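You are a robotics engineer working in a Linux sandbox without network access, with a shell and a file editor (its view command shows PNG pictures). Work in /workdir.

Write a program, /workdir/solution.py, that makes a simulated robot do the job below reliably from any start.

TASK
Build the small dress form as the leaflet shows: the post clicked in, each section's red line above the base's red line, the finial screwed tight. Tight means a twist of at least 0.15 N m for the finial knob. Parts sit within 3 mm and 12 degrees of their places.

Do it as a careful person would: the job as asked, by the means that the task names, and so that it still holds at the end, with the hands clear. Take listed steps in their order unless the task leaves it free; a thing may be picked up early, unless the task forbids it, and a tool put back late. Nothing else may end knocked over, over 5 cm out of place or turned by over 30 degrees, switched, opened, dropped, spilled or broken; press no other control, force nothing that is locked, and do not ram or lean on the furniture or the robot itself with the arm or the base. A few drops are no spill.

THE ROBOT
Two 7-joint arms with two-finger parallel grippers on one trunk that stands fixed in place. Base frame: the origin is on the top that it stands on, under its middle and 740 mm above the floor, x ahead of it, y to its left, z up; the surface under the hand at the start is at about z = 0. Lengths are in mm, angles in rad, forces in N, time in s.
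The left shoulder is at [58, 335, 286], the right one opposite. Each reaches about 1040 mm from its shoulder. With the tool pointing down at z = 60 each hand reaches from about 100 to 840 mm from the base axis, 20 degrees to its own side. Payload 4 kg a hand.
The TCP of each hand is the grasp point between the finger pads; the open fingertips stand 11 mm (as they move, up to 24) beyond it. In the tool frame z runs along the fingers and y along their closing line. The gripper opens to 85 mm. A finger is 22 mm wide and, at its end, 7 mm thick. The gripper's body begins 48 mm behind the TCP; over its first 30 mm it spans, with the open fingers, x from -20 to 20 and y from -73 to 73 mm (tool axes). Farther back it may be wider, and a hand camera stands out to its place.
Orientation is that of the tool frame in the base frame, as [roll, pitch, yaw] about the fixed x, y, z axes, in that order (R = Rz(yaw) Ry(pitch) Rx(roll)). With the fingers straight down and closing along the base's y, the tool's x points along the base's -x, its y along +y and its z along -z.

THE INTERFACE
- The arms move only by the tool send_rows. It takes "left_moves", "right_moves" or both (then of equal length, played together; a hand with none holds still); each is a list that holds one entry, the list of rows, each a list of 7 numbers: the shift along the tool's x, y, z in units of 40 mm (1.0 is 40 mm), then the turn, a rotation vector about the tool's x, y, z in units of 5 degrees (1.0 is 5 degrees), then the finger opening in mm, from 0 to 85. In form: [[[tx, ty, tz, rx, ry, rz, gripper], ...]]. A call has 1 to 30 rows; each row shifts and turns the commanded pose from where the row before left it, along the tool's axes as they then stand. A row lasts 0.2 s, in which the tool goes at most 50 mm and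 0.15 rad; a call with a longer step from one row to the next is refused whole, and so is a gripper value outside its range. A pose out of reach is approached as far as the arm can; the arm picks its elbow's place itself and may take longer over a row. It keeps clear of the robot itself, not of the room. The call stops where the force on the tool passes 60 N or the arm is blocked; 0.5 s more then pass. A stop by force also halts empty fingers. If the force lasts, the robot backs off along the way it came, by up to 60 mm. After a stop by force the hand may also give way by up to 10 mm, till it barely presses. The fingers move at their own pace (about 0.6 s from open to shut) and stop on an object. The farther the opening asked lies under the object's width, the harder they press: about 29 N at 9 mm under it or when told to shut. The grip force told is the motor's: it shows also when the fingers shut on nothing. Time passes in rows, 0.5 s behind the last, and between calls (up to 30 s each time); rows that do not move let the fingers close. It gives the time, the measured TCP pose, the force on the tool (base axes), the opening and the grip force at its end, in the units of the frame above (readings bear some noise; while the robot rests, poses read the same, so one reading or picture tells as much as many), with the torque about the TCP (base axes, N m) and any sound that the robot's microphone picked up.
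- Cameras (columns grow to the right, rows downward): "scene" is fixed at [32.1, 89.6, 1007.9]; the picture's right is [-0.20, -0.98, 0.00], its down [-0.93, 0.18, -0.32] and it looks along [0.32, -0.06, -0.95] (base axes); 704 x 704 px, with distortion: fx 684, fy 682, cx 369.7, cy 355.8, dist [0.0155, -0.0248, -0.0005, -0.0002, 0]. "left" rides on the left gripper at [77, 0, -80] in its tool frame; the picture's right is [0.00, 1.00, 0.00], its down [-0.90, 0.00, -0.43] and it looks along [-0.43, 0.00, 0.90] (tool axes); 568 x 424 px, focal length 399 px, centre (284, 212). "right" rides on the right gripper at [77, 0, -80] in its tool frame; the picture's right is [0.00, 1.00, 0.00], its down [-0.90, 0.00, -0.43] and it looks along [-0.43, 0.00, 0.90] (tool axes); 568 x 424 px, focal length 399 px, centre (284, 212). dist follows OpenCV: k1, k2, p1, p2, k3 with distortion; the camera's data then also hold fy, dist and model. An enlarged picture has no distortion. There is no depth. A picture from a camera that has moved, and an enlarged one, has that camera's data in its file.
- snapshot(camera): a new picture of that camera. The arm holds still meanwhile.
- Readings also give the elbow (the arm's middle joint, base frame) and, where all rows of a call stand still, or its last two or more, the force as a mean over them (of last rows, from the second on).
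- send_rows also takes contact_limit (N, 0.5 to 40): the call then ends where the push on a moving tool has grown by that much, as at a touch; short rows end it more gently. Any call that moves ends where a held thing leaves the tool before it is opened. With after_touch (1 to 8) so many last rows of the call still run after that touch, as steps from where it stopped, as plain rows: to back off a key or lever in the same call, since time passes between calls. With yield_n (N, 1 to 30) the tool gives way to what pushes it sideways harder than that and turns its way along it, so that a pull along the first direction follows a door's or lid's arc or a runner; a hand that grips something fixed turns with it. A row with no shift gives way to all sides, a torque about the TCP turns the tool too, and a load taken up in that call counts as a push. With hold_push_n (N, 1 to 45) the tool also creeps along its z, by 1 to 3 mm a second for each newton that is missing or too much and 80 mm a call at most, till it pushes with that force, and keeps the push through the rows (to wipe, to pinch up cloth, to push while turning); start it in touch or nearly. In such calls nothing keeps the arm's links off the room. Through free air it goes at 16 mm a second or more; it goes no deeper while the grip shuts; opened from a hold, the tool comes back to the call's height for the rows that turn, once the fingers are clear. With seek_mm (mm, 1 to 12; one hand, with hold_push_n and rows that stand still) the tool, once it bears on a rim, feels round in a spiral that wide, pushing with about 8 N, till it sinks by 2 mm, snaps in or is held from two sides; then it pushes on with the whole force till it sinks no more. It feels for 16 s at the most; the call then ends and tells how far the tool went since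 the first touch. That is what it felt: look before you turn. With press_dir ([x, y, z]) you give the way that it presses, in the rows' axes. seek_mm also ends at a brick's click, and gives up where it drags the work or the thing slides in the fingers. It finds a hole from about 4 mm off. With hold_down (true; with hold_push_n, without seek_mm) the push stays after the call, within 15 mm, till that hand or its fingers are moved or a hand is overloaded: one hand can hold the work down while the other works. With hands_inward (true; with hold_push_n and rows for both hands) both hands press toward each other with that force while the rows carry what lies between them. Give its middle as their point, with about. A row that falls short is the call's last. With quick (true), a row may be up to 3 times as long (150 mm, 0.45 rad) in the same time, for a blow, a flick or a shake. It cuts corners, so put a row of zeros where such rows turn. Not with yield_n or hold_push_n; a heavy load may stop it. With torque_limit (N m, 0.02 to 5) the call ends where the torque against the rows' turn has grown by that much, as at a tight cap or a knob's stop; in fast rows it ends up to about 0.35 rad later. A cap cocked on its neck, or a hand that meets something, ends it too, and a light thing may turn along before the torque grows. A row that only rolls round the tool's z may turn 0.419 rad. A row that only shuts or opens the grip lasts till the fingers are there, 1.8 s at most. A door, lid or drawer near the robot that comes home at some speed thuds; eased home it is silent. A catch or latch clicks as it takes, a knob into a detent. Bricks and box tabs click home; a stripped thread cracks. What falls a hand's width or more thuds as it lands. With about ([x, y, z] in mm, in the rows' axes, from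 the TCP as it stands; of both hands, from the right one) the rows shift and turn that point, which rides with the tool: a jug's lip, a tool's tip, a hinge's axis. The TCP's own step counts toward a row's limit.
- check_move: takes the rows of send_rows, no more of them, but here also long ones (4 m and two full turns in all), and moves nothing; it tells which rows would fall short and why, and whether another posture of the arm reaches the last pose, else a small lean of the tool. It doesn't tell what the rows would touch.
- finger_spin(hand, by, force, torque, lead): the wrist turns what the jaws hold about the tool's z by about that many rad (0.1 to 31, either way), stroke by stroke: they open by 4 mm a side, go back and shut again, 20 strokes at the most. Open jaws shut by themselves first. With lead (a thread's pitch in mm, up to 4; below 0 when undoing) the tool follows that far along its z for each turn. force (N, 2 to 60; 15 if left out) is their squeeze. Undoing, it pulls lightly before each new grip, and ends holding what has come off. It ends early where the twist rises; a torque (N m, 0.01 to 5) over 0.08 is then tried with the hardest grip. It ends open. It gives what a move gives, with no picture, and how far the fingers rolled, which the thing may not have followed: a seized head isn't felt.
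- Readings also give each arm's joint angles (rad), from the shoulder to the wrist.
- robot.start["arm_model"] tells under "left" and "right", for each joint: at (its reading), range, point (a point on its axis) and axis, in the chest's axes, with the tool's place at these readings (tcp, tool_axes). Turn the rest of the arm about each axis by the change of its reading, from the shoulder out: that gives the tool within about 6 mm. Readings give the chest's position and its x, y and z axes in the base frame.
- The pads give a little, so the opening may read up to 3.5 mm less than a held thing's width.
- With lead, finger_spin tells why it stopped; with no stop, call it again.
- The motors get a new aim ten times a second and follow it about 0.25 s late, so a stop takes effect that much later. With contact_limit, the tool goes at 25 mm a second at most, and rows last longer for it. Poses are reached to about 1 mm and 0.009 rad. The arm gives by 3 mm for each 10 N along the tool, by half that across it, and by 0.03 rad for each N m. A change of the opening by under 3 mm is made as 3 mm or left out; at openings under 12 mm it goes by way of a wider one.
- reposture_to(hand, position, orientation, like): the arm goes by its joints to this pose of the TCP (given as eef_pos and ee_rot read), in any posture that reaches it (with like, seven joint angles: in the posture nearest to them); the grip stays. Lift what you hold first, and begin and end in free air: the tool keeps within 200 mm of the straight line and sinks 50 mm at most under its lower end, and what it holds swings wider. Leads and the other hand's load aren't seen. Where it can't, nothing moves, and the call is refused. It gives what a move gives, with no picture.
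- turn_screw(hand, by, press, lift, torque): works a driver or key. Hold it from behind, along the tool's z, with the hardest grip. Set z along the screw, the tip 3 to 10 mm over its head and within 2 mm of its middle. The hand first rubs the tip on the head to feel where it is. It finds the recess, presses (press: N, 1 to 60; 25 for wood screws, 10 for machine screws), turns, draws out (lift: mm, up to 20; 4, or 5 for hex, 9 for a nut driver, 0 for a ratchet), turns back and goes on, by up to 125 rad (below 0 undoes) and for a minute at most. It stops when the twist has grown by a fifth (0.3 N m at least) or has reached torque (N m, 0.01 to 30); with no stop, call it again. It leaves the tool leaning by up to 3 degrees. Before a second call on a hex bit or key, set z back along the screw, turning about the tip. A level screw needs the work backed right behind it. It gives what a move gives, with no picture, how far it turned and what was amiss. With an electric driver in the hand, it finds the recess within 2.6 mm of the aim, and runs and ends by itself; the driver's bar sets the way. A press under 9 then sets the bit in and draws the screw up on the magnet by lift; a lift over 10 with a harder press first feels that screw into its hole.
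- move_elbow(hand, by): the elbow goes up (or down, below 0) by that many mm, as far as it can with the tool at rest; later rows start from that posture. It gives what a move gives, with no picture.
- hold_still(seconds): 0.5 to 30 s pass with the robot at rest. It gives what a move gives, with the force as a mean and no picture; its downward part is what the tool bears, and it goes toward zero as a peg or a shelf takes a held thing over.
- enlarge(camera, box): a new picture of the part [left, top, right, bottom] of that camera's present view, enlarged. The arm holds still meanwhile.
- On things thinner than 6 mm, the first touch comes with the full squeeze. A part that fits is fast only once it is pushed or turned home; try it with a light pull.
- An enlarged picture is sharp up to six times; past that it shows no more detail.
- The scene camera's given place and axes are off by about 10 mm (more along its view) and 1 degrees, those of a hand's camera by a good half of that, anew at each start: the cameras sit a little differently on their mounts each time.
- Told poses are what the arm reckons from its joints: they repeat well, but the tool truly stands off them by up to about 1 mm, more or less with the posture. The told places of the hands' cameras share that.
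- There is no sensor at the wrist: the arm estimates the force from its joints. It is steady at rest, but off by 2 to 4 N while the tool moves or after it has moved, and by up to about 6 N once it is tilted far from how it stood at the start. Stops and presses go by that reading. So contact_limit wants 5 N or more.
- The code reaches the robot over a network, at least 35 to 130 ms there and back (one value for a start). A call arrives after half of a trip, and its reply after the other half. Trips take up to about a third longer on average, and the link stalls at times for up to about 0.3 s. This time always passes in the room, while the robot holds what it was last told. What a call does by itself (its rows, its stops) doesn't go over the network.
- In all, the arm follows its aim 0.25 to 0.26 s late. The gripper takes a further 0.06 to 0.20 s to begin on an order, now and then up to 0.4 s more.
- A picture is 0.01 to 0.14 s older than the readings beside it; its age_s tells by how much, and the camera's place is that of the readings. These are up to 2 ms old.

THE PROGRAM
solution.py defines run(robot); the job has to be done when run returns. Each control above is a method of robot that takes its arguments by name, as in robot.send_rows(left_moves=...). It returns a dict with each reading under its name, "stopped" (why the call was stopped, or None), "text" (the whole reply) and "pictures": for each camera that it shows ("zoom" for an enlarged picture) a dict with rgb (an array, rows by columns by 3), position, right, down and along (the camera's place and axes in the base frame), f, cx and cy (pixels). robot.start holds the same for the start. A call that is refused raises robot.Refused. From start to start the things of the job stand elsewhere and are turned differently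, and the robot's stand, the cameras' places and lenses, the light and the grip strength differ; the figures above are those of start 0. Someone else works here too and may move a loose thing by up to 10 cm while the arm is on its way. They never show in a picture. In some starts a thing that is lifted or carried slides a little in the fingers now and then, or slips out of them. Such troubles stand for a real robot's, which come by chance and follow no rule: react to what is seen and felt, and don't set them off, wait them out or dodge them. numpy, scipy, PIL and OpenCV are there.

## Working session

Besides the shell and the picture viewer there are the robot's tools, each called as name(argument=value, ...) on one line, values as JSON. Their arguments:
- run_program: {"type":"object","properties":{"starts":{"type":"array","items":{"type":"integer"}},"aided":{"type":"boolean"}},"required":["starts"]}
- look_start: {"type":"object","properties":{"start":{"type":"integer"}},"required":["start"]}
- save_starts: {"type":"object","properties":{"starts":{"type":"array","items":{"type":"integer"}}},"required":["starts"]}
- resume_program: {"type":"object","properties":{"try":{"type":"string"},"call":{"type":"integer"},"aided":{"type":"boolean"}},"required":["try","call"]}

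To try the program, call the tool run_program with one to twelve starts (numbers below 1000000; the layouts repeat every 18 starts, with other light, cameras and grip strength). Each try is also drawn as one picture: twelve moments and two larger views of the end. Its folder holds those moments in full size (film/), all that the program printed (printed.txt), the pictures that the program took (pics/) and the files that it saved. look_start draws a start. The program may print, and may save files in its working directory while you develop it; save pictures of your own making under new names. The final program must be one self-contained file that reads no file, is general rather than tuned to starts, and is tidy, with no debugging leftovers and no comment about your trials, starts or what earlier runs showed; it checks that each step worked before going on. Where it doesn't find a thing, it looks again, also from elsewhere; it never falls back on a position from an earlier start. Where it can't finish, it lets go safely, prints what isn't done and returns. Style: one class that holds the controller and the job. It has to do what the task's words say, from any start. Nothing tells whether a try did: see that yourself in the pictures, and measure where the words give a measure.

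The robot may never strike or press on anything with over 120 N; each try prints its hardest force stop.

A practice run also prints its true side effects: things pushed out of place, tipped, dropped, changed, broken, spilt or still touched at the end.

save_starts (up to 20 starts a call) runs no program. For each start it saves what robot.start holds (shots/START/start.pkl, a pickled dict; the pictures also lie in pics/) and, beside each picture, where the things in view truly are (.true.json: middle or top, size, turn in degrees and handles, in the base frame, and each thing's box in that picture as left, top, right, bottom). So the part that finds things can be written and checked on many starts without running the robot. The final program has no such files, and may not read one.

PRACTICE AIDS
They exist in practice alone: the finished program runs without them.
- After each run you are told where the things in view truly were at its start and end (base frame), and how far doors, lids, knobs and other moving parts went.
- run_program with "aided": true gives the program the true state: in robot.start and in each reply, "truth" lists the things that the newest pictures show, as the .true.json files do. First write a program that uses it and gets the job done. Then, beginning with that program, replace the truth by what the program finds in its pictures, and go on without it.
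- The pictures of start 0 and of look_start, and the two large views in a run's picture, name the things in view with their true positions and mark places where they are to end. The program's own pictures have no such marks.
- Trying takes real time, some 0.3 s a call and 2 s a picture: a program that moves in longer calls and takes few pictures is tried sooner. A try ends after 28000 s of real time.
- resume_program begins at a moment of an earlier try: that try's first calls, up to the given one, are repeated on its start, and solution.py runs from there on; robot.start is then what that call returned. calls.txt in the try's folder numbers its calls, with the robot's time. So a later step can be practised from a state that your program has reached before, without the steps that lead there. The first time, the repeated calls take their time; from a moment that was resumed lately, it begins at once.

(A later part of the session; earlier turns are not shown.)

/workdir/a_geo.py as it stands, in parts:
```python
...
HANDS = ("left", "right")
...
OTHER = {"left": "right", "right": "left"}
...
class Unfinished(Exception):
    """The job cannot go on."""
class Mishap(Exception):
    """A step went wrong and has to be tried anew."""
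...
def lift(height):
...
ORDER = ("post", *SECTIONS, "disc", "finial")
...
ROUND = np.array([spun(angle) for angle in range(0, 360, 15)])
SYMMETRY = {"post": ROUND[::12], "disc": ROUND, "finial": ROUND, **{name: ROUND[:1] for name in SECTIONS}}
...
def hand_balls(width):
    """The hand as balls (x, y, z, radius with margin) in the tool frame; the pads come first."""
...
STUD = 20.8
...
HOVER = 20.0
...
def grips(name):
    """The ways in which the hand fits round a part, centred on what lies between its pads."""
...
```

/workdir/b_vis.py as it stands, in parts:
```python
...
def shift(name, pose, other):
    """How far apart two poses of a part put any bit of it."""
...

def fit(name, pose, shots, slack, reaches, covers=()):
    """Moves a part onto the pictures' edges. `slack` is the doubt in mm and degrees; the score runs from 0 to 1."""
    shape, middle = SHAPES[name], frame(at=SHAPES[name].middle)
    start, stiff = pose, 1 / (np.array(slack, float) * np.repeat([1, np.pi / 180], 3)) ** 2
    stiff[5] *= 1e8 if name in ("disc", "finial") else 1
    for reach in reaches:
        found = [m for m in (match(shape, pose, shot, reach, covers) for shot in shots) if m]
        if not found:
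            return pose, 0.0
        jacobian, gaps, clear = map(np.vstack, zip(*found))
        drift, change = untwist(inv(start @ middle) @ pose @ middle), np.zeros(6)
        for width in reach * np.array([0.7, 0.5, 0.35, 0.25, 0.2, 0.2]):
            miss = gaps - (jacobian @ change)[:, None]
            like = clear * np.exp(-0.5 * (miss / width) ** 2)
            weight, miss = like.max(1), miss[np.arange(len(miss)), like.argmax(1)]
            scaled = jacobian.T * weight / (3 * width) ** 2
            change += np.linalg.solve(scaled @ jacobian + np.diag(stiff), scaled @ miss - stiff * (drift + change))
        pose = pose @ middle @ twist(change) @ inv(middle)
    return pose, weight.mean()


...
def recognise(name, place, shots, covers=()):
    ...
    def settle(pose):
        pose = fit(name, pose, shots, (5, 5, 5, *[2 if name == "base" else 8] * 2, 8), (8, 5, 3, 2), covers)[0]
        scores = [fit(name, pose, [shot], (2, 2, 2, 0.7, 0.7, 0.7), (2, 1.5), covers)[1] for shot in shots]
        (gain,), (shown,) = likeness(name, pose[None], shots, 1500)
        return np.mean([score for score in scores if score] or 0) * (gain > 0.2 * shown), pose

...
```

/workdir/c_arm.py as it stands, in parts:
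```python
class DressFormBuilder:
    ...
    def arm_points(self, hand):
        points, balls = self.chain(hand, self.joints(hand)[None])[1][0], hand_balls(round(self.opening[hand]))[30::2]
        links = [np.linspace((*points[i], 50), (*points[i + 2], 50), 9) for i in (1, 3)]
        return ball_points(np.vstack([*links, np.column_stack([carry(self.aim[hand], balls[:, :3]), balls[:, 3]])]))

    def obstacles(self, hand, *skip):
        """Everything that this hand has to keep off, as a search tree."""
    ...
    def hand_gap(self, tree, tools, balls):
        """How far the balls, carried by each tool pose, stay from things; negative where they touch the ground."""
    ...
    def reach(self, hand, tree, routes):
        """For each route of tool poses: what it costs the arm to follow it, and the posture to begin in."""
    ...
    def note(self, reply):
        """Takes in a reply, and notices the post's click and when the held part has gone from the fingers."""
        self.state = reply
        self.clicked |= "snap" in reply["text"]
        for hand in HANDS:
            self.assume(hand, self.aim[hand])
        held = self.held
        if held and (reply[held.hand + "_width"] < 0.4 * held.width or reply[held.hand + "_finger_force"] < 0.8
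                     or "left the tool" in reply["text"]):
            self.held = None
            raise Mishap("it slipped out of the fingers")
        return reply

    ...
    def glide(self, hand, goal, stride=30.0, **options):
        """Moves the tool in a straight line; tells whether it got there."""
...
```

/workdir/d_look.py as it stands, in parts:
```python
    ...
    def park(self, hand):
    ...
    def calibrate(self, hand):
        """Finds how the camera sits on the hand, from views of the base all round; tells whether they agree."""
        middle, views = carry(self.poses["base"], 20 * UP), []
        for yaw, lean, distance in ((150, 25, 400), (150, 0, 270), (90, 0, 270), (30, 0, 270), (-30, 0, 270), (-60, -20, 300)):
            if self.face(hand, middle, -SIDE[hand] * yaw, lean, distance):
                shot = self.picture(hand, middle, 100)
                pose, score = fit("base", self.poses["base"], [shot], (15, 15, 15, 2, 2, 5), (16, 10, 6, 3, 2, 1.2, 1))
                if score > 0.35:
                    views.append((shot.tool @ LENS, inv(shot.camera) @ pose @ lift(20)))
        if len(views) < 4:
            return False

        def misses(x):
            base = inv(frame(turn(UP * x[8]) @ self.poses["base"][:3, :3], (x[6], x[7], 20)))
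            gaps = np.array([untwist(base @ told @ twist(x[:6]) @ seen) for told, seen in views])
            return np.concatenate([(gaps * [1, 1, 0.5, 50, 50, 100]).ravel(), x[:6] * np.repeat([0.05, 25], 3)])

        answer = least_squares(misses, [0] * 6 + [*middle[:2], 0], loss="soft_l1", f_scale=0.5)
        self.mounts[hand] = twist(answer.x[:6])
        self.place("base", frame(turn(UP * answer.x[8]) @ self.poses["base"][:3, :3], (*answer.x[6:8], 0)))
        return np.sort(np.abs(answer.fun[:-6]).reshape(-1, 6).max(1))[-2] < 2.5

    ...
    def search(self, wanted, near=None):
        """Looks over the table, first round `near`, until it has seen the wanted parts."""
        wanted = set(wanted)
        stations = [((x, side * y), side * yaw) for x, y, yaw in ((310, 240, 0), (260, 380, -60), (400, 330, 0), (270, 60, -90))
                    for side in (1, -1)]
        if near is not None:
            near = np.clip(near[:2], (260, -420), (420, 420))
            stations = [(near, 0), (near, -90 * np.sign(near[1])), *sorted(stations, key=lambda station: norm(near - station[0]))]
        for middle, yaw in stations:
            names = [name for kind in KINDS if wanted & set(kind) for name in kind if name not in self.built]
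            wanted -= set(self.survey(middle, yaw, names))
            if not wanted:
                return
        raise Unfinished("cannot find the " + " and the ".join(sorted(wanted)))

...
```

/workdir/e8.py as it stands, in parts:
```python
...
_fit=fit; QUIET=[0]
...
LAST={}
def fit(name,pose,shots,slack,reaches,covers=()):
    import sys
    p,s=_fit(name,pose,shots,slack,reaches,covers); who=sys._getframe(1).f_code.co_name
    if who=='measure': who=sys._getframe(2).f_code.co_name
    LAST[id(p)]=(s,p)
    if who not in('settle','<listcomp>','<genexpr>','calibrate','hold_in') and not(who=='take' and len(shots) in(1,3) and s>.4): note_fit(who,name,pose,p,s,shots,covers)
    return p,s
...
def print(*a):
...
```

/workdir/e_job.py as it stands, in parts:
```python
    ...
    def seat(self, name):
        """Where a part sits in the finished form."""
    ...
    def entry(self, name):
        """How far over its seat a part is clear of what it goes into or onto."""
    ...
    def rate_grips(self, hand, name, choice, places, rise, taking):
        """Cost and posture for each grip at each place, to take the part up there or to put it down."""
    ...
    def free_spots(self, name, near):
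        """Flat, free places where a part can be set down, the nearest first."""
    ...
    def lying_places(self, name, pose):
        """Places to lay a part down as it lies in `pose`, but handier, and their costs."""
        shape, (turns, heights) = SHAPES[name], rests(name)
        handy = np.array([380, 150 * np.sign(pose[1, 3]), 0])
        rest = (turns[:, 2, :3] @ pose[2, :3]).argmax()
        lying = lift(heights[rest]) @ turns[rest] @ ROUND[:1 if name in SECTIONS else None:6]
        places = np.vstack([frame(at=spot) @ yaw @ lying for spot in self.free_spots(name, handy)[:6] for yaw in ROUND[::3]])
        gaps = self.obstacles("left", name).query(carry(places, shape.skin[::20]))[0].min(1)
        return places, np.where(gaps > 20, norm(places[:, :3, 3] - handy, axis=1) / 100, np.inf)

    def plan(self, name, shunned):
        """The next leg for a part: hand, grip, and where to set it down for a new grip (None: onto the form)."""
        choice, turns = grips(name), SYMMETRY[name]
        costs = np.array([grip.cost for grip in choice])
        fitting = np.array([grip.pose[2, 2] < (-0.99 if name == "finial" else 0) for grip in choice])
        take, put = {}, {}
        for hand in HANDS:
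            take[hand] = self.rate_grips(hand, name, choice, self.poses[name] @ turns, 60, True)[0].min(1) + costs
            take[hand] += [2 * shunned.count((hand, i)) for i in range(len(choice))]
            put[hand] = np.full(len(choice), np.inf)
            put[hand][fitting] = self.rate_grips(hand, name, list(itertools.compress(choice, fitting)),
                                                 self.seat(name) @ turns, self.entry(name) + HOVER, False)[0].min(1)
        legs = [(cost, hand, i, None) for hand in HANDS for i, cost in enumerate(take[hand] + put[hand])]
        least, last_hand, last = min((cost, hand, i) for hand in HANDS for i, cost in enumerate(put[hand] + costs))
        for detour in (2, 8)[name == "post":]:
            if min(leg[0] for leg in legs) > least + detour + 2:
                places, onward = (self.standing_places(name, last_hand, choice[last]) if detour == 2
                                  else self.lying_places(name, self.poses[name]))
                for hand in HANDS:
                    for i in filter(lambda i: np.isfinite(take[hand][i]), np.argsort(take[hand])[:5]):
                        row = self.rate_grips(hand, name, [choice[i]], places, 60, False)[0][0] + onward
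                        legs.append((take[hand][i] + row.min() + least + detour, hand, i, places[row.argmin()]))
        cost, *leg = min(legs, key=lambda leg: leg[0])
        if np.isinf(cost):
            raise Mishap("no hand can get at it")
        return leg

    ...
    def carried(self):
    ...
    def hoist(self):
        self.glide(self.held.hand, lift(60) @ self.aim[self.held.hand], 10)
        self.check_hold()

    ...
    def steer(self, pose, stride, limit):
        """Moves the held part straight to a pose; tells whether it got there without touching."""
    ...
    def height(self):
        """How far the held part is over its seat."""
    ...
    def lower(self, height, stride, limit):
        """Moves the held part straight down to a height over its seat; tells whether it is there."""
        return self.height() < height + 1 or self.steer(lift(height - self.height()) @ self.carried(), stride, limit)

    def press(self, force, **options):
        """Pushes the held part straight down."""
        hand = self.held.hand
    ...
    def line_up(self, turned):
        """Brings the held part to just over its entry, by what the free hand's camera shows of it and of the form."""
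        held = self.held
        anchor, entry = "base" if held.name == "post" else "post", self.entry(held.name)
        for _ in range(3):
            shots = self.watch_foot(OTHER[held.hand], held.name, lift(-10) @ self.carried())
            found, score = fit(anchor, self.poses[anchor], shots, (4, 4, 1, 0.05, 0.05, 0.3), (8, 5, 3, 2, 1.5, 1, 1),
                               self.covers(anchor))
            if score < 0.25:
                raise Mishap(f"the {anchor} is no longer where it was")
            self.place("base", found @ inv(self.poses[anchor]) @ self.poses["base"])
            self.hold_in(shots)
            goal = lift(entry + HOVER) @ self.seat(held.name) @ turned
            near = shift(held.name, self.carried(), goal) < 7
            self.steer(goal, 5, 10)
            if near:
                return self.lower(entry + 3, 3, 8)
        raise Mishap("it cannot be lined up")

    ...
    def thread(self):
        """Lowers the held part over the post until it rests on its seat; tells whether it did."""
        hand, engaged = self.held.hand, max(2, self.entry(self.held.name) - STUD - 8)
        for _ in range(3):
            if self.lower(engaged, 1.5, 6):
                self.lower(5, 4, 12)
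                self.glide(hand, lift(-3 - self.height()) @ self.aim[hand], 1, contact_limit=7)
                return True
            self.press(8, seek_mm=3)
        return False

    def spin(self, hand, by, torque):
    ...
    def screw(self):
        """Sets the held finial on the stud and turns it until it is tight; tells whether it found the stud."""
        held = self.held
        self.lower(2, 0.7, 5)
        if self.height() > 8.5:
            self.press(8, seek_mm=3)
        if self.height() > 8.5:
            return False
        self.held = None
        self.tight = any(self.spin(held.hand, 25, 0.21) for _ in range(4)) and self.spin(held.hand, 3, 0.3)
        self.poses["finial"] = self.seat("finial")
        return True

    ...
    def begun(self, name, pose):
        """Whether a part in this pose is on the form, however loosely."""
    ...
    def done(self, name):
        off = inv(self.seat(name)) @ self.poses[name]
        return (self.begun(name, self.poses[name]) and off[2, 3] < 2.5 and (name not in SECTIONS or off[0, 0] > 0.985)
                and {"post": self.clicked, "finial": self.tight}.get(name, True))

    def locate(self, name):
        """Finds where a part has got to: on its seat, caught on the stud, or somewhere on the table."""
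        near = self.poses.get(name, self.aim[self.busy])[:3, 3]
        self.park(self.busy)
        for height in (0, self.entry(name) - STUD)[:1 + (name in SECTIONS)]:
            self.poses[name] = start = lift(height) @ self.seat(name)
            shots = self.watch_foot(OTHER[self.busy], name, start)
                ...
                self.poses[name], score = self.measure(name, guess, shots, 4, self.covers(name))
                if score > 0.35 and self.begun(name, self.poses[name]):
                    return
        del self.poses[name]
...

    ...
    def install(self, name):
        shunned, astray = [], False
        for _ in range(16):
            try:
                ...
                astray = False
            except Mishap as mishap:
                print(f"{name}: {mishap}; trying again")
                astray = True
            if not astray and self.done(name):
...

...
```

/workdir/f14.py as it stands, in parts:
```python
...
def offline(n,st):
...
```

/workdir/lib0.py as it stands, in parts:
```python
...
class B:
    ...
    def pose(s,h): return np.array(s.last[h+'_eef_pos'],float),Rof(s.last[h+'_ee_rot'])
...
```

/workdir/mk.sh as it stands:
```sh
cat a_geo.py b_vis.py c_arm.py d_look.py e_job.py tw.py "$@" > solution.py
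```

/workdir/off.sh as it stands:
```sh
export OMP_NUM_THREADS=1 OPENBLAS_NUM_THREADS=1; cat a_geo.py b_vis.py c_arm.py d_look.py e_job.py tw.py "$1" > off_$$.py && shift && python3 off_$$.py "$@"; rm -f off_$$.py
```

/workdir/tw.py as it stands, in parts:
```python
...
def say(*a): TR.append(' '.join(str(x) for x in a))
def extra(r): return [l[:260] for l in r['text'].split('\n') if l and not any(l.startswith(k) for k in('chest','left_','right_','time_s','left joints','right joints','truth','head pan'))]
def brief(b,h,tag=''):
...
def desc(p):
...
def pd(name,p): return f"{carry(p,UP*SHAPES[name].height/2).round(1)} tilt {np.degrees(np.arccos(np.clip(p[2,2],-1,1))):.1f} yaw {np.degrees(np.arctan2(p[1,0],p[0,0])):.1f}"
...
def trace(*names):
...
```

```bash
cd /workdir; python3 - <<'EOF'
def sub(f,a,b):
    s=open(f).read(); assert s.count(a)==1,(f,a,s.count(a)); open(f,'w').write(s.replace(a,b))
sub('b_vis.py','def fit(name, pose, shots, slack, reaches, covers=()):','def fit(name, pose, shots, slack, reaches, covers=(), leeway=0.5):')
sub('b_vis.py','''    """Moves a part onto the pictures' edges. `slack` is the doubt in mm and degrees; the score runs from 0 to 1."""''','''    """Moves a part onto the pictures' edges. `slack` is the doubt in mm and degrees.

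    The score, from 0 to 1, is the share of its edges that are found within about `leeway` mm.
    """''')
sub('b_vis.py','    return pose, weight.mean()','    return pose, (clear * np.exp(-0.5 * ((gaps - (jacobian @ change)[:, None]) / leeway) ** 2)).max(1).mean()')
sub('b_vis.py','(2, 1.5), covers)[1]','(2, 1.5), covers, 0.3)[1]')
sub('d_look.py','(16, 10, 6, 3, 2, 1.2, 1))\n                if score > 0.35','(16, 10, 6, 3, 2, 1.2, 1))\n                if score > 0.42')
sub('d_look.py','raise Unfinished("cannot find the "','raise Mishap("cannot find the "')
sub('c_arm.py','np.linspace((*points[i], 50), (*points[i + 2], 50), 9)','np.linspace((*points[i], 60), (*points[i + 2], 60), 10)')
sub('e_job.py','''        """Moves the held part straight down to a height over its seat; tells whether it is there."""
        return self.height() < height + 1 or self.steer(lift(height - self.height()) @ self.carried(), stride, limit)
''','''        """Moves the held part straight down to a height over its seat; tells whether it is there."""
        if self.height() > height:
            self.steer(lift(height - self.height()) @ self.carried(), stride, limit)
        return self.height() < height + 1
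''')
sub('e_job.py','''            near = shift(held.name, self.carried(), goal) < 7
''','''            near = shift(held.name, self.carried(), goal) < 7
            self.park(OTHER[held.hand])
''')
sub('e_job.py','''self.entry(self.held.name) - STUD - 8)
        for _ in range(3):
            if self.lower(engaged, 1.5, 6):
                self.lower(5, 4, 12)
''','''self.entry(self.held.name) - STUD - 4)
        for _ in range(4):
            if self.lower(engaged, 1.5, 6) and self.lower(5, 4, 12):
''')
sub('e_job.py','''        self.tight = any(self.spin(held.hand, 25, 0.21) for _ in range(4)) and self.spin(held.hand, 3, 0.3)
        self.poses["finial"] = self.seat("finial")
''','''        self.tight = any(self.spin(held.hand, 25, 0.21) for _ in range(5))
        self.spin(held.hand, 3, 0.3)
''')
sub('e_job.py','''        self.glide(self.held.hand, lift(60) @ self.aim[self.held.hand], 10)
''','''        held = self.held
        rise = self.entry(held.name) + HOVER - self.height() if self.begun(held.name, held.origin) else 60
        self.glide(held.hand, lift(rise) @ self.aim[held.hand], 10)
''')
sub('e_job.py','''        for detour in (2, 8)[name == "post":]:''','''        for detour in () if self.begun(name, self.poses[name]) else (2, 8)[name == "post":]:''')
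sub('e_job.py','off[2, 3] < 2.5 and','off[2, 3] < 3 and')
sub('e_job.py','if score > 0.35 and self.begun','if score > 0.3 and self.begun')
sub('e_job.py','''        shunned, astray = [], False
        for _ in range(16):''','''        shunned, mishaps, astray = [], [], False
        for _ in range(24):''')
sub('e_job.py','''                print(f"{name}: {mishap}; trying again")
''','''                mishaps.append(str(mishap))
                if mishaps.count(mishaps[-1]) > 4:
                    raise Unfinished(f"{name}: {mishap}") from None
                print(f"{name}: {mishap}; trying again")
''')
sub('e8.py','def fit(name,pose,shots,slack,reaches,covers=()):','def fit(name,pose,shots,slack,reaches,covers=(),leeway=.5):')
sub('e8.py','_fit(name,pose,shots,slack,reaches,covers);','_fit(name,pose,shots,slack,reaches,covers,leeway);')
sub('tw.py',"'truth','head pan'","'truth','head pan','stops so far'")
sub('tw.py',"return [l[:260] for l","return [l.replace(\"the force on the tool changed by as much as was asked; the commanded pose now lies on the row's line, as far along as the tool got\",'contact')[:260] for l")
EOF
cat > f15.py <<'EOF'
exec(open('f14.py').read().split("b=offline")[0])
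for n in (3,5):
    b=offline(n,f'runs/024_start{n}/state.pkl')
    for name in ORDER[:-1]: b.poses[name]=b.seat(name); b.built.append(name)
    name='finial'; P=b.poses[name]; print(n,pd(name,P),P[:3,2])
    ch=grips(name)
    for h in HANDS:
        tree=b.obstacles(h,name)
        c=b.rate_grips(h,name,ch,P@ROUND,60,True)[0]
        for g,row in zip(ch,c):
            T=P@ROUND@g.pose; gaps=np.min([b.hand_gap(tree,T,hand_balls(round(w))) for w in (g.width,g.gape)],0); k=gaps.argmax()
            print(' ',h,desc(g.pose),row.min().round(1),'gap',gaps.max().round(1),'reach',b.reach(h,tree,T[k][None,None])[0].round(1),b.reach(h,tree,(lift(60)@T[k])[None,None])[0].round(1),b.reach(h,tree,(T[k]@lift(-70))[None,None])[0].round(1))
EOF
sh off.sh f15.py
```

```text
3 [ 169.4 -443.5   23.2] tilt 92.7 yaw 54.9 [-0.82  0.58 -0.05]
  left y0 L0 [ 0.  0. 28.] inf gap -49.2 reach [inf] [3.6] [inf]
  left y0 L-125 [15. -0. 11.] inf gap 44.0 reach [inf] [inf] [inf]
  left y0 L-65 [16.  0. 29.] inf gap -3.1 reach [inf] [inf] [inf]
  left y0 L-55 [15.  0. 31.] inf gap -9.8 reach [inf] [inf] [inf]
  left y0 L-45 [13.  0. 34.] inf gap -10.7 reach [inf] [inf] [inf]
  left y0 L-35 [10.  0. 36.] inf gap -11.3 reach [inf] [inf] [inf]
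  left y0 L35 [-10.   0.  36.] inf gap -25.2 reach [inf] [inf] [inf]
  left y0 L45 [-13.   0.  34.] inf gap -20.8 reach [inf] [inf] [inf]
  left y0 L55 [-15.   0.  31.] inf gap -14.2 reach [inf] [inf] [inf]
  left y0 L65 [-16.   0.  29.] inf gap -8.9 reach [inf] [inf] [inf]
  left y0 L90 [-18.   0.  21.] inf gap -0.2 reach [inf] [inf] [inf]
  left y0 L115 [-16.  -0.  13.] inf gap 44.0 reach [inf] [inf] [inf]
  left y0 L135 [-13.  -0.   8.] inf gap 44.0 reach [inf] [inf] [inf]
  right y0 L0 [ 0.  0. 28.] inf gap -49.2 reach [inf] [4.9] [inf]
  right y0 L-125 [15. -0. 11.] 0.4 gap 44.0 reach [0.5] [0.4] [0.3]
  right y0 L-65 [16.  0. 29.] inf gap -3.1 reach [inf] [inf] [inf]
  right y0 L-55 [15.  0. 31.] inf gap -9.8 reach [inf] [inf] [inf]
  right y0 L-45 [13.  0. 34.] inf gap -10.7 reach [inf] [inf] [inf]
  right y0 L-35 [10.  0. 36.] inf gap -11.3 reach [inf] [inf] [2.9]
  right y0 L35 [-10.   0.  36.] inf gap -25.2 reach [inf] [inf] [2.7]
  right y0 L45 [-13.   0.  34.] inf gap -20.8 reach [inf] [inf] [inf]
  right y0 L55 [-15.   0.  31.] inf gap -14.2 reach [2.5] [inf] [1.2]
  right y0 L65 [-16.   0.  29.] inf gap -8.9 reach [inf] [inf] [inf]
  right y0 L90 [-18.   0.  21.] inf gap -0.2 reach [inf] [inf] [inf]
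  right y0 L115 [-16.  -0.  13.] 1.1 gap 44.0 reach [1.1] [1.3] [0.8]
  right y0 L135 [-13.  -0.   8.] 0.7 gap 44.0 reach [0.7] [0.5] [0.5]
5 [ 199.  -321.9   20.8] tilt 79.5 yaw 155.9 [-0.39 -0.9   0.18]
  left y0 L0 [ 0.  0. 28.] inf gap -24.3 reach [inf] [inf] [inf]
  left y0 L-125 [15. -0. 11.] inf gap -0.2 reach [0.7] [0.4] [0.4]
  left y0 L-65 [16.  0. 29.] inf gap 10.6 reach [inf] [inf] [inf]
  left y0 L-55 [15.  0. 31.] inf gap 5.8 reach [inf] [inf] [inf]
  left y0 L-45 [13.  0. 34.] inf gap 6.2 reach [inf] [inf] [inf]
  left y0 L-35 [10.  0. 36.] inf gap -0.1 reach [inf] [inf] [inf]
  left y0 L35 [-10.   0.  36.] inf gap -0.1 reach [inf] [inf] [inf]
  left y0 L45 [-13.   0.  34.] inf gap 6.2 reach [inf] [inf] [inf]
  left y0 L55 [-15.   0.  31.] inf gap 5.8 reach [inf] [inf] [inf]
  left y0 L65 [-16.   0.  29.] inf gap 10.6 reach [inf] [inf] [inf]
  left y0 L90 [-18.   0.  21.] 0.7 gap 31.1 reach [0.7] [0.5] [0.4]
  left y0 L115 [-16.  -0.  13.] 0.4 gap 44.0 reach [0.5] [0.4] [0.3]
  left y0 L135 [-13.  -0.   8.] inf gap -0.8 reach [0.8] [0.4] [0.5]
  right y0 L0 [ 0.  0. 28.] inf gap -24.3 reach [inf] [inf] [inf]
  right y0 L-125 [15. -0. 11.] inf gap -0.2 reach [0.6] [0.5] [0.4]
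  right y0 L-65 [16.  0. 29.] inf gap 10.6 reach [inf] [inf] [inf]
  right y0 L-55 [15.  0. 31.] inf gap 5.8 reach [inf] [inf] [inf]
  right y0 L-45 [13.  0. 34.] inf gap 6.2 reach [inf] [inf] [inf]
  right y0 L-35 [10.  0. 36.] inf gap -0.1 reach [inf] [inf] [3.3]
  right y0 L35 [-10.   0.  36.] inf gap -0.1 reach [inf] [inf] [3.]
  right y0 L45 [-13.   0.  34.] inf gap 6.2 reach [inf] [inf] [inf]
  right y0 L55 [-15.   0.  31.] inf gap 5.8 reach [inf] [inf] [inf]
  right y0 L65 [-16.   0.  29.] inf gap 10.6 reach [inf] [inf] [inf]
  right y0 L90 [-18.   0.  21.] inf gap 31.1 reach [inf] [inf] [inf]
  right y0 L115 [-16.  -0.  13.] 1.3 gap 44.0 reach [1.2] [0.9] [0.6]
  right y0 L135 [-13.  -0.   8.] inf gap -0.8 reach [1.] [0.7] [0.9]
```

```bash
cd /workdir; cat > f15.py <<'EOF'
exec(open('f14.py').read().split("b=offline")[0])
for n in (3,5):
    b=offline(n,f'runs/024_start{n}/state.pkl')
    for name in ORDER[:-1]: b.poses[name]=b.seat(name); b.built.append(name)
    name='finial'; P=b.poses[name]; print(n,pd(name,P),P[:3,2])
    pl,c=b.lying_places(name,P); print(len(pl),np.isfinite(c).sum(),pd(name,pl[0]),b.free_spots(name,np.array([380,-150,0])).tolist())
    for g in grips(name)[-3:]:
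        row=b.rate_grips('right',name,[g],pl,60,False)[0][0]; print(desc(g.pose),np.isfinite(row).sum(),(row+c).min())
    for k in range(4):
        try: h,i,pl=b.plan(name,[])
        except Mishap as e: print('FAIL'); break
        print(h,desc(grips(name)[i].pose),None if pl is None else pd(name,pl))
        if pl is None: break
        b.poses[name]=pl
EOF
sh off.sh f15.py
```

```text
3 [ 169.4 -443.5   23.2] tilt 92.7 yaw 54.9 [-0.82  0.58 -0.05]
192 192 [ 332. -148.   17.] tilt 0.0 yaw -120.0 [[332.0, -148.0, 0.0], [300.0, -228.0, 9.0], [332.0, -36.0, 0.0], [492.0, -20.0, 9.0], [300.0, -308.0, 9.0], [220.0, -228.0, 9.0], [332.0, 44.0, 9.0], [460.0, -340.0, 0.0], [364.0, -372.0, 0.0], [252.0, 44.0, 9.0], [220.0, -324.0, 9.0], [268.0, -388.0, 9.0]]
y0 L90 [-18.   0.  21.] 0 inf
y0 L115 [-16.  -0.  13.] 0 inf
y0 L135 [-13.  -0.   8.] 0 inf
FAIL
5 [ 199.  -321.9   20.8] tilt 79.5 yaw 155.9 [-0.39 -0.9   0.18]
192 192 [ 364. -148.   17.] tilt 0.0 yaw -150.0 [[364.0, -148.0, 0.0], [364.0, -228.0, 9.0], [364.0, -68.0, 0.0], [284.0, -148.0, 0.0], [284.0, -228.0, 9.0], [492.0, -260.0, 0.0], [364.0, -308.0, 9.0], [316.0, -4.0, 0.0], [284.0, -308.0, 9.0], [444.0, -324.0, 0.0], [348.0, -388.0, 9.0], [332.0, 92.0, 9.0]]
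y0 L90 [-18.   0.  21.] 0 inf
y0 L115 [-16.  -0.  13.] 0 inf
y0 L135 [-13.  -0.   8.] 0 inf
FAIL
```

```bash
cd /workdir; python3 - <<'EOF'
def sub(f,a,b):
    s=open(f).read(); assert s.count(a)==1,(f,a,s.count(a)); open(f,'w').write(s.replace(a,b))
sub('e_job.py','rest = (turns[:, 2, :3] @ pose[2, :3]).argmax()','rest = (turns[:, 2, :3] @ (pose @ SYMMETRY[name])[:, 2, :3].T).max(1).argmax()')
EOF
sh off.sh f15.py | cut -c1-150 | grep -v "^y0\|^192"
cat > s.sh <<'EOF'
# summary of a batch: sh s.sh 030
for d in runs/$1_start*; do echo "== $d $(tail -1 $d/trace.txt)"; grep "PRINT\|heard: thud\|heard: pop\|left the tool\|out of reach\|passed its limit\|Error\|Unfinished:\|crack" $d/trace.txt | cut -c1-150; done
EOF
sh mk.sh e8.py
```

```text
3 [ 169.4 -443.5   23.2] tilt 92.7 yaw 54.9 [-0.82  0.58 -0.05]
right y0 L-125 [15. -0. 11.] [ 299.2 -226.6   22.5] tilt 82.0 yaw -60.0
left y0 L-65 [16.  0. 29.] [ 333.4 -147.2   13.5] tilt 82.0 yaw -150.0
right y0 L-65 [16.  0. 29.] [ 332.8 -149.4   13.5] tilt 82.0 yaw 120.0
right y0 L-55 [15.  0. 31.] [252.  44.  26.] tilt 0.0 yaw 150.0
5 [ 199.  -321.9   20.8] tilt 79.5 yaw 155.9 [-0.39 -0.9   0.18]
left y0 L115 [-16.  -0.  13.] [ 363.6 -149.6   13.5] tilt 82.0 yaw -105.0
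left y0 L65 [-16.   0.  29.] [ 332. -212.   26.] tilt 0.0 yaw -90.0
left y0 L0 [ 0.  0. 28.] None
```

run_program(starts=[0,1,3,5], aided=true)

```text
start 0: the program ran to its end; ended at 1209 s after 494 calls; force stops 0; side effects: none; picture: runs/030_start0/film.png
truly, at the start (base frame, mm): dress form base middle [397.0, 10.0, 14.0], turned 89.0 degrees; hip section middle [248.0, 357.0, 31.0], turned 27.0 degrees; waist section middle [417.0, 219.0, 32.0], turned -106.0 degrees; bust section middle [292.0, 233.0, 30.0], turned 61.0 degrees; shoulder section middle [490.0, 341.0, 30.0], turned 113.0 degrees; neck disc middle [276.0, -205.0, 14.0], turned 70.0 degrees; form post middle [407.0, -278.0, 27.0], turned -1.0 degrees; finial knob middle [332.0, -269.0, 22.0], turned 151.0 degrees; torso parts board middle [363.0, 288.0, 5.0], turned -91.0 degrees; dress form leaflet middle [608.0, -21.0, 133.0], turned -87.0 degrees; blue sample shorts middle [350.0, 543.0, 31.0], its own corners (two of the hem, then the upper outer ends) [[308.0, 503.0, 1.0], [435.0, 531.0, 2.0], [400.0, 580.0, 2.0], [264.0, 590.0, 1.0]], the middle of its top edge [353.0, 651.0, 4.0], 23% lying open; post parts board middle [362.0, -277.0, 14.0], turned -91.0 degrees
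truly, at the end (base frame, mm): dress form base middle [397.0, 10.0, 14.0], turned 89.0 degrees; hip section middle [396.0, 9.0, 77.0], turned 86.0 degrees; waist section middle [397.0, 10.0, 122.0], turned 86.0 degrees; bust section middle [400.0, 9.0, 165.0], turned 86.0 degrees; shoulder section middle [397.0, 9.0, 210.0], turned 85.0 degrees; neck disc middle [397.0, 9.0, 239.0], turned 63.0 degrees; form post middle [397.0, 10.0, 132.0], turned 86.0 degrees; finial knob middle [397.0, 10.0, 261.0], turned 119.0 degrees; blue sample shorts middle [350.0, 543.0, 31.0], its own corners (two of the hem, then the upper outer ends) [[308.0, 503.0, 1.0], [435.0, 531.0, 2.0], [400.0, 580.0, 2.0], [264.0, 590.0, 1.0]], the middle of its top edge [353.0, 651.0, 4.0], 23% lying open

start 1: the program ran to its end; ended at 1375 s after 540 calls; force stops 0; side effects: none; picture: runs/030_start1/film.png
truly, at the start (base frame, mm): dress form base middle [320.0, -50.0, 14.0], turned -94.0 degrees; hip section middle [194.0, 261.0, 32.0], turned 128.0 degrees; waist section middle [453.0, 209.0, 23.0], turned -98.0 degrees; bust section middle [191.0, 141.0, 30.0], turned -112.0 degrees; shoulder section middle [393.0, 322.0, 30.0], turned 122.0 degrees; neck disc middle [304.0, -376.0, 14.0], turned -88.0 degrees; form post middle [360.0, -335.0, 27.0], turned 0.0 degrees; finial knob middle [240.0, -379.0, 22.0], turned 68.0 degrees; dress form leaflet middle [542.0, -107.0, 133.0], turned -91.0 degrees; torso parts board middle [276.0, 195.0, 5.0], turned -85.0 degrees; post parts board middle [315.0, -335.0, 14.0], turned -90.0 degrees; blue sample shorts middle [300.0, 493.0, 31.0], its own corners (two of the hem, then the upper outer ends) [[258.0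, 453.0, 1.0], [385.0, 481.0, 2.0], [350.0, 530.0, 2.0], [214.0, 540.0, 1.0]], the middle of its top edge [303.0, 601.0, 4.0], 23% lying open
truly, at the end (base frame, mm): dress form base middle [320.0, -50.0, 14.0], turned -94.0 degrees; hip section middle [321.0, -51.0, 77.0], turned -97.0 degrees; waist section middle [321.0, -50.0, 122.0], turned -98.0 degrees; bust section middle [318.0, -50.0, 165.0], turned -97.0 degrees; shoulder section middle [320.0, -50.0, 210.0], turned -99.0 degrees; neck disc middle [321.0, -49.0, 239.0], turned 21.0 degrees; finial knob middle [320.0, -50.0, 261.0], turned 110.0 degrees; blue sample shorts middle [300.0, 493.0, 31.0], its own corners (two of the hem, then the upper outer ends) [[258.0, 453.0, 1.0], [385.0, 481.0, 2.0], [350.0, 530.0, 2.0], [214.0, 540.0, 1.0]], the middle of its top edge [303.0, 601.0, 4.0], 23% lying open

start 3: the program ran to its end; ended at 2001 s after 837 calls; force stops 0; side effects: none; picture: runs/030_start3/film.png
truly, at the start (base frame, mm): dress form base middle [221.0, -95.0, 14.0], turned 166.0 degrees; hip section middle [214.0, 281.0, 32.0], turned -2.0 degrees; waist section middle [316.0, 118.0, 32.0], turned -99.0 degrees; bust section middle [201.0, 90.0, 30.0], turned -25.0 degrees; shoulder section middle [351.0, 247.0, 33.0], turned 17.0 degrees; neck disc middle [212.0, -306.0, 14.0], turned 145.0 degrees; form post middle [275.0, -344.0, 27.0], turned 1.0 degrees; dress form leaflet middle [484.0, -108.0, 133.0], turned -88.0 degrees; torso parts board middle [252.0, 160.0, 5.0], turned -90.0 degrees; post parts board middle [230.0, -345.0, 14.0], turned -89.0 degrees
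truly, at the end (base frame, mm): dress form base middle [221.0, -95.0, 14.0], turned 166.0 degrees; hip section middle [220.0, -96.0, 77.0], turned 164.0 degrees; waist section middle [222.0, -95.0, 122.0], turned 163.0 degrees; bust section middle [222.0, -92.0, 165.0], turned 164.0 degrees; shoulder section middle [222.0, -94.0, 210.0], turned 165.0 degrees; neck disc middle [221.0, -95.0, 239.0], turned 130.0 degrees; finial knob middle [221.0, -95.0, 261.0], turned -84.0 degrees; blue sample shorts middle [249.0, 443.0, 31.0], its own corners (two of the hem, then the upper outer ends) [[208.0, 403.0, 1.0], [335.0, 431.0, 2.0], [300.0, 480.0, 2.0], [164.0, 490.0, 1.0]], the middle of its top edge [253.0, 551.0, 4.0], 23% lying open; post parts board middle [230.0, -345.0, 14.0], turned -89.0 degrees

start 5: the program ran to its end; ended at 1794 s after 750 calls; force stops 0; side effects: none; picture: runs/030_start5/film.png
truly, at the start (base frame, mm): dress form base middle [198.0, -42.0, 14.0], turned -164.0 degrees; hip section middle [228.0, 337.0, 32.0], turned 61.0 degrees; waist section middle [289.0, 147.0, 32.0], turned -50.0 degrees; bust section middle [182.0, 150.0, 30.0], turned 75.0 degrees; shoulder section middle [376.0, 286.0, 31.0], turned -153.0 degrees; neck disc middle [171.0, -382.0, 11.0], turned 93.0 degrees; form post middle [328.0, -333.0, 27.0], turned -6.0 degrees; finial knob middle [198.0, -320.0, 22.0], turned 26.0 degrees; dress form leaflet middle [518.0, -33.0, 133.0], turned -90.0 degrees; torso parts board middle [252.0, 210.0, 5.0], turned -90.0 degrees; post parts board middle [283.0, -329.0, 14.0], turned -96.0 degrees; blue sample shorts middle [249.0, 493.0, 31.0], its own corners (two of the hem, then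 the upper outer ends) [[208.0, 453.0, 1.0], [335.0, 481.0, 2.0], [299.0, 530.0, 2.0], [164.0, 540.0, 1.0]], the middle of its top edge [253.0, 601.0, 4.0], 23% lying open
truly, at the end (base frame, mm): dress form base middle [198.0, -42.0, 14.0], turned -164.0 degrees; hip section middle [198.0, -44.0, 77.0], turned -164.0 degrees; waist section middle [198.0, -42.0, 122.0], turned -164.0 degrees; bust section middle [197.0, -40.0, 165.0], turned -166.0 degrees; shoulder section middle [197.0, -41.0, 210.0], turned -166.0 degrees; neck disc middle [197.0, -42.0, 239.0], turned 88.0 degrees; form post middle [198.0, -42.0, 132.0], turned 14.0 degrees; finial knob middle [198.0, -42.0, 261.0], turned -16.0 degrees; blue sample shorts middle [249.0, 493.0, 31.0], its own corners (two of the hem, then the upper outer ends) [[208.0, 453.0, 1.0], [335.0, 481.0, 2.0], [299.0, 530.0, 2.0], [164.0, 540.0, 1.0]], the middle of its top edge [253.0, 601.0, 4.0], 23% lying open; post parts board middle [283.0, -329.0, 14.0], turned -95.0 degrees
```

```bash
cd /workdir; sh s.sh 030
```

```text
== runs/030_start0 END calls 494 t 1208.7 cpu 140 ['post', 'hip', 'waist', 'bust', 'shoulder', 'disc', 'finial']
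     ! 238 494.6 reposture_to ['heard: thud', 'stopped (left hand): the held thing left the tool; the commanded pose is now the measured one']
PRINT bust: it slipped out of the fingers; trying again
== runs/030_start1 END calls 540 t 1374.6 cpu 165 ['post', 'hip', 'waist', 'bust', 'shoulder', 'disc', 'finial']
PRINT hip: it is no longer where it was; trying again
PRINT bust: there is no view of it; trying again
== runs/030_start3 END calls 837 t 2000.8 cpu 265 ['post', 'hip', 'waist', 'bust', 'shoulder', 'disc', 'finial']
PRINT post: there is no view of it; trying again
PRINT post: something is in the fingers' way; trying again
PRINT post: there is no view of it; trying again
PRINT post: the way to it is barred; trying again
     ! 514 1117.2 send_rows ['stopped in row 6 (right hand): the held thing left the tool; the commanded pose is now the measured one']
PRINT bust: it slipped out of the fingers; trying again
== runs/030_start5 END calls 750 t 1794.0 cpu 331 ['post', 'hip', 'waist', 'bust', 'shoulder', 'disc', 'finial']
     ! 133 273.7 send_rows ["right hand out of reach, approached as far as the arm can: row 3 (row 3: the arm would meet the robot's body; short by 6.
PRINT waist: the way on is barred; trying again
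PRINT waist: the way on is barred; trying again
PRINT waist: the way on is barred; trying again
PRINT waist: the way on is barred; trying again
```

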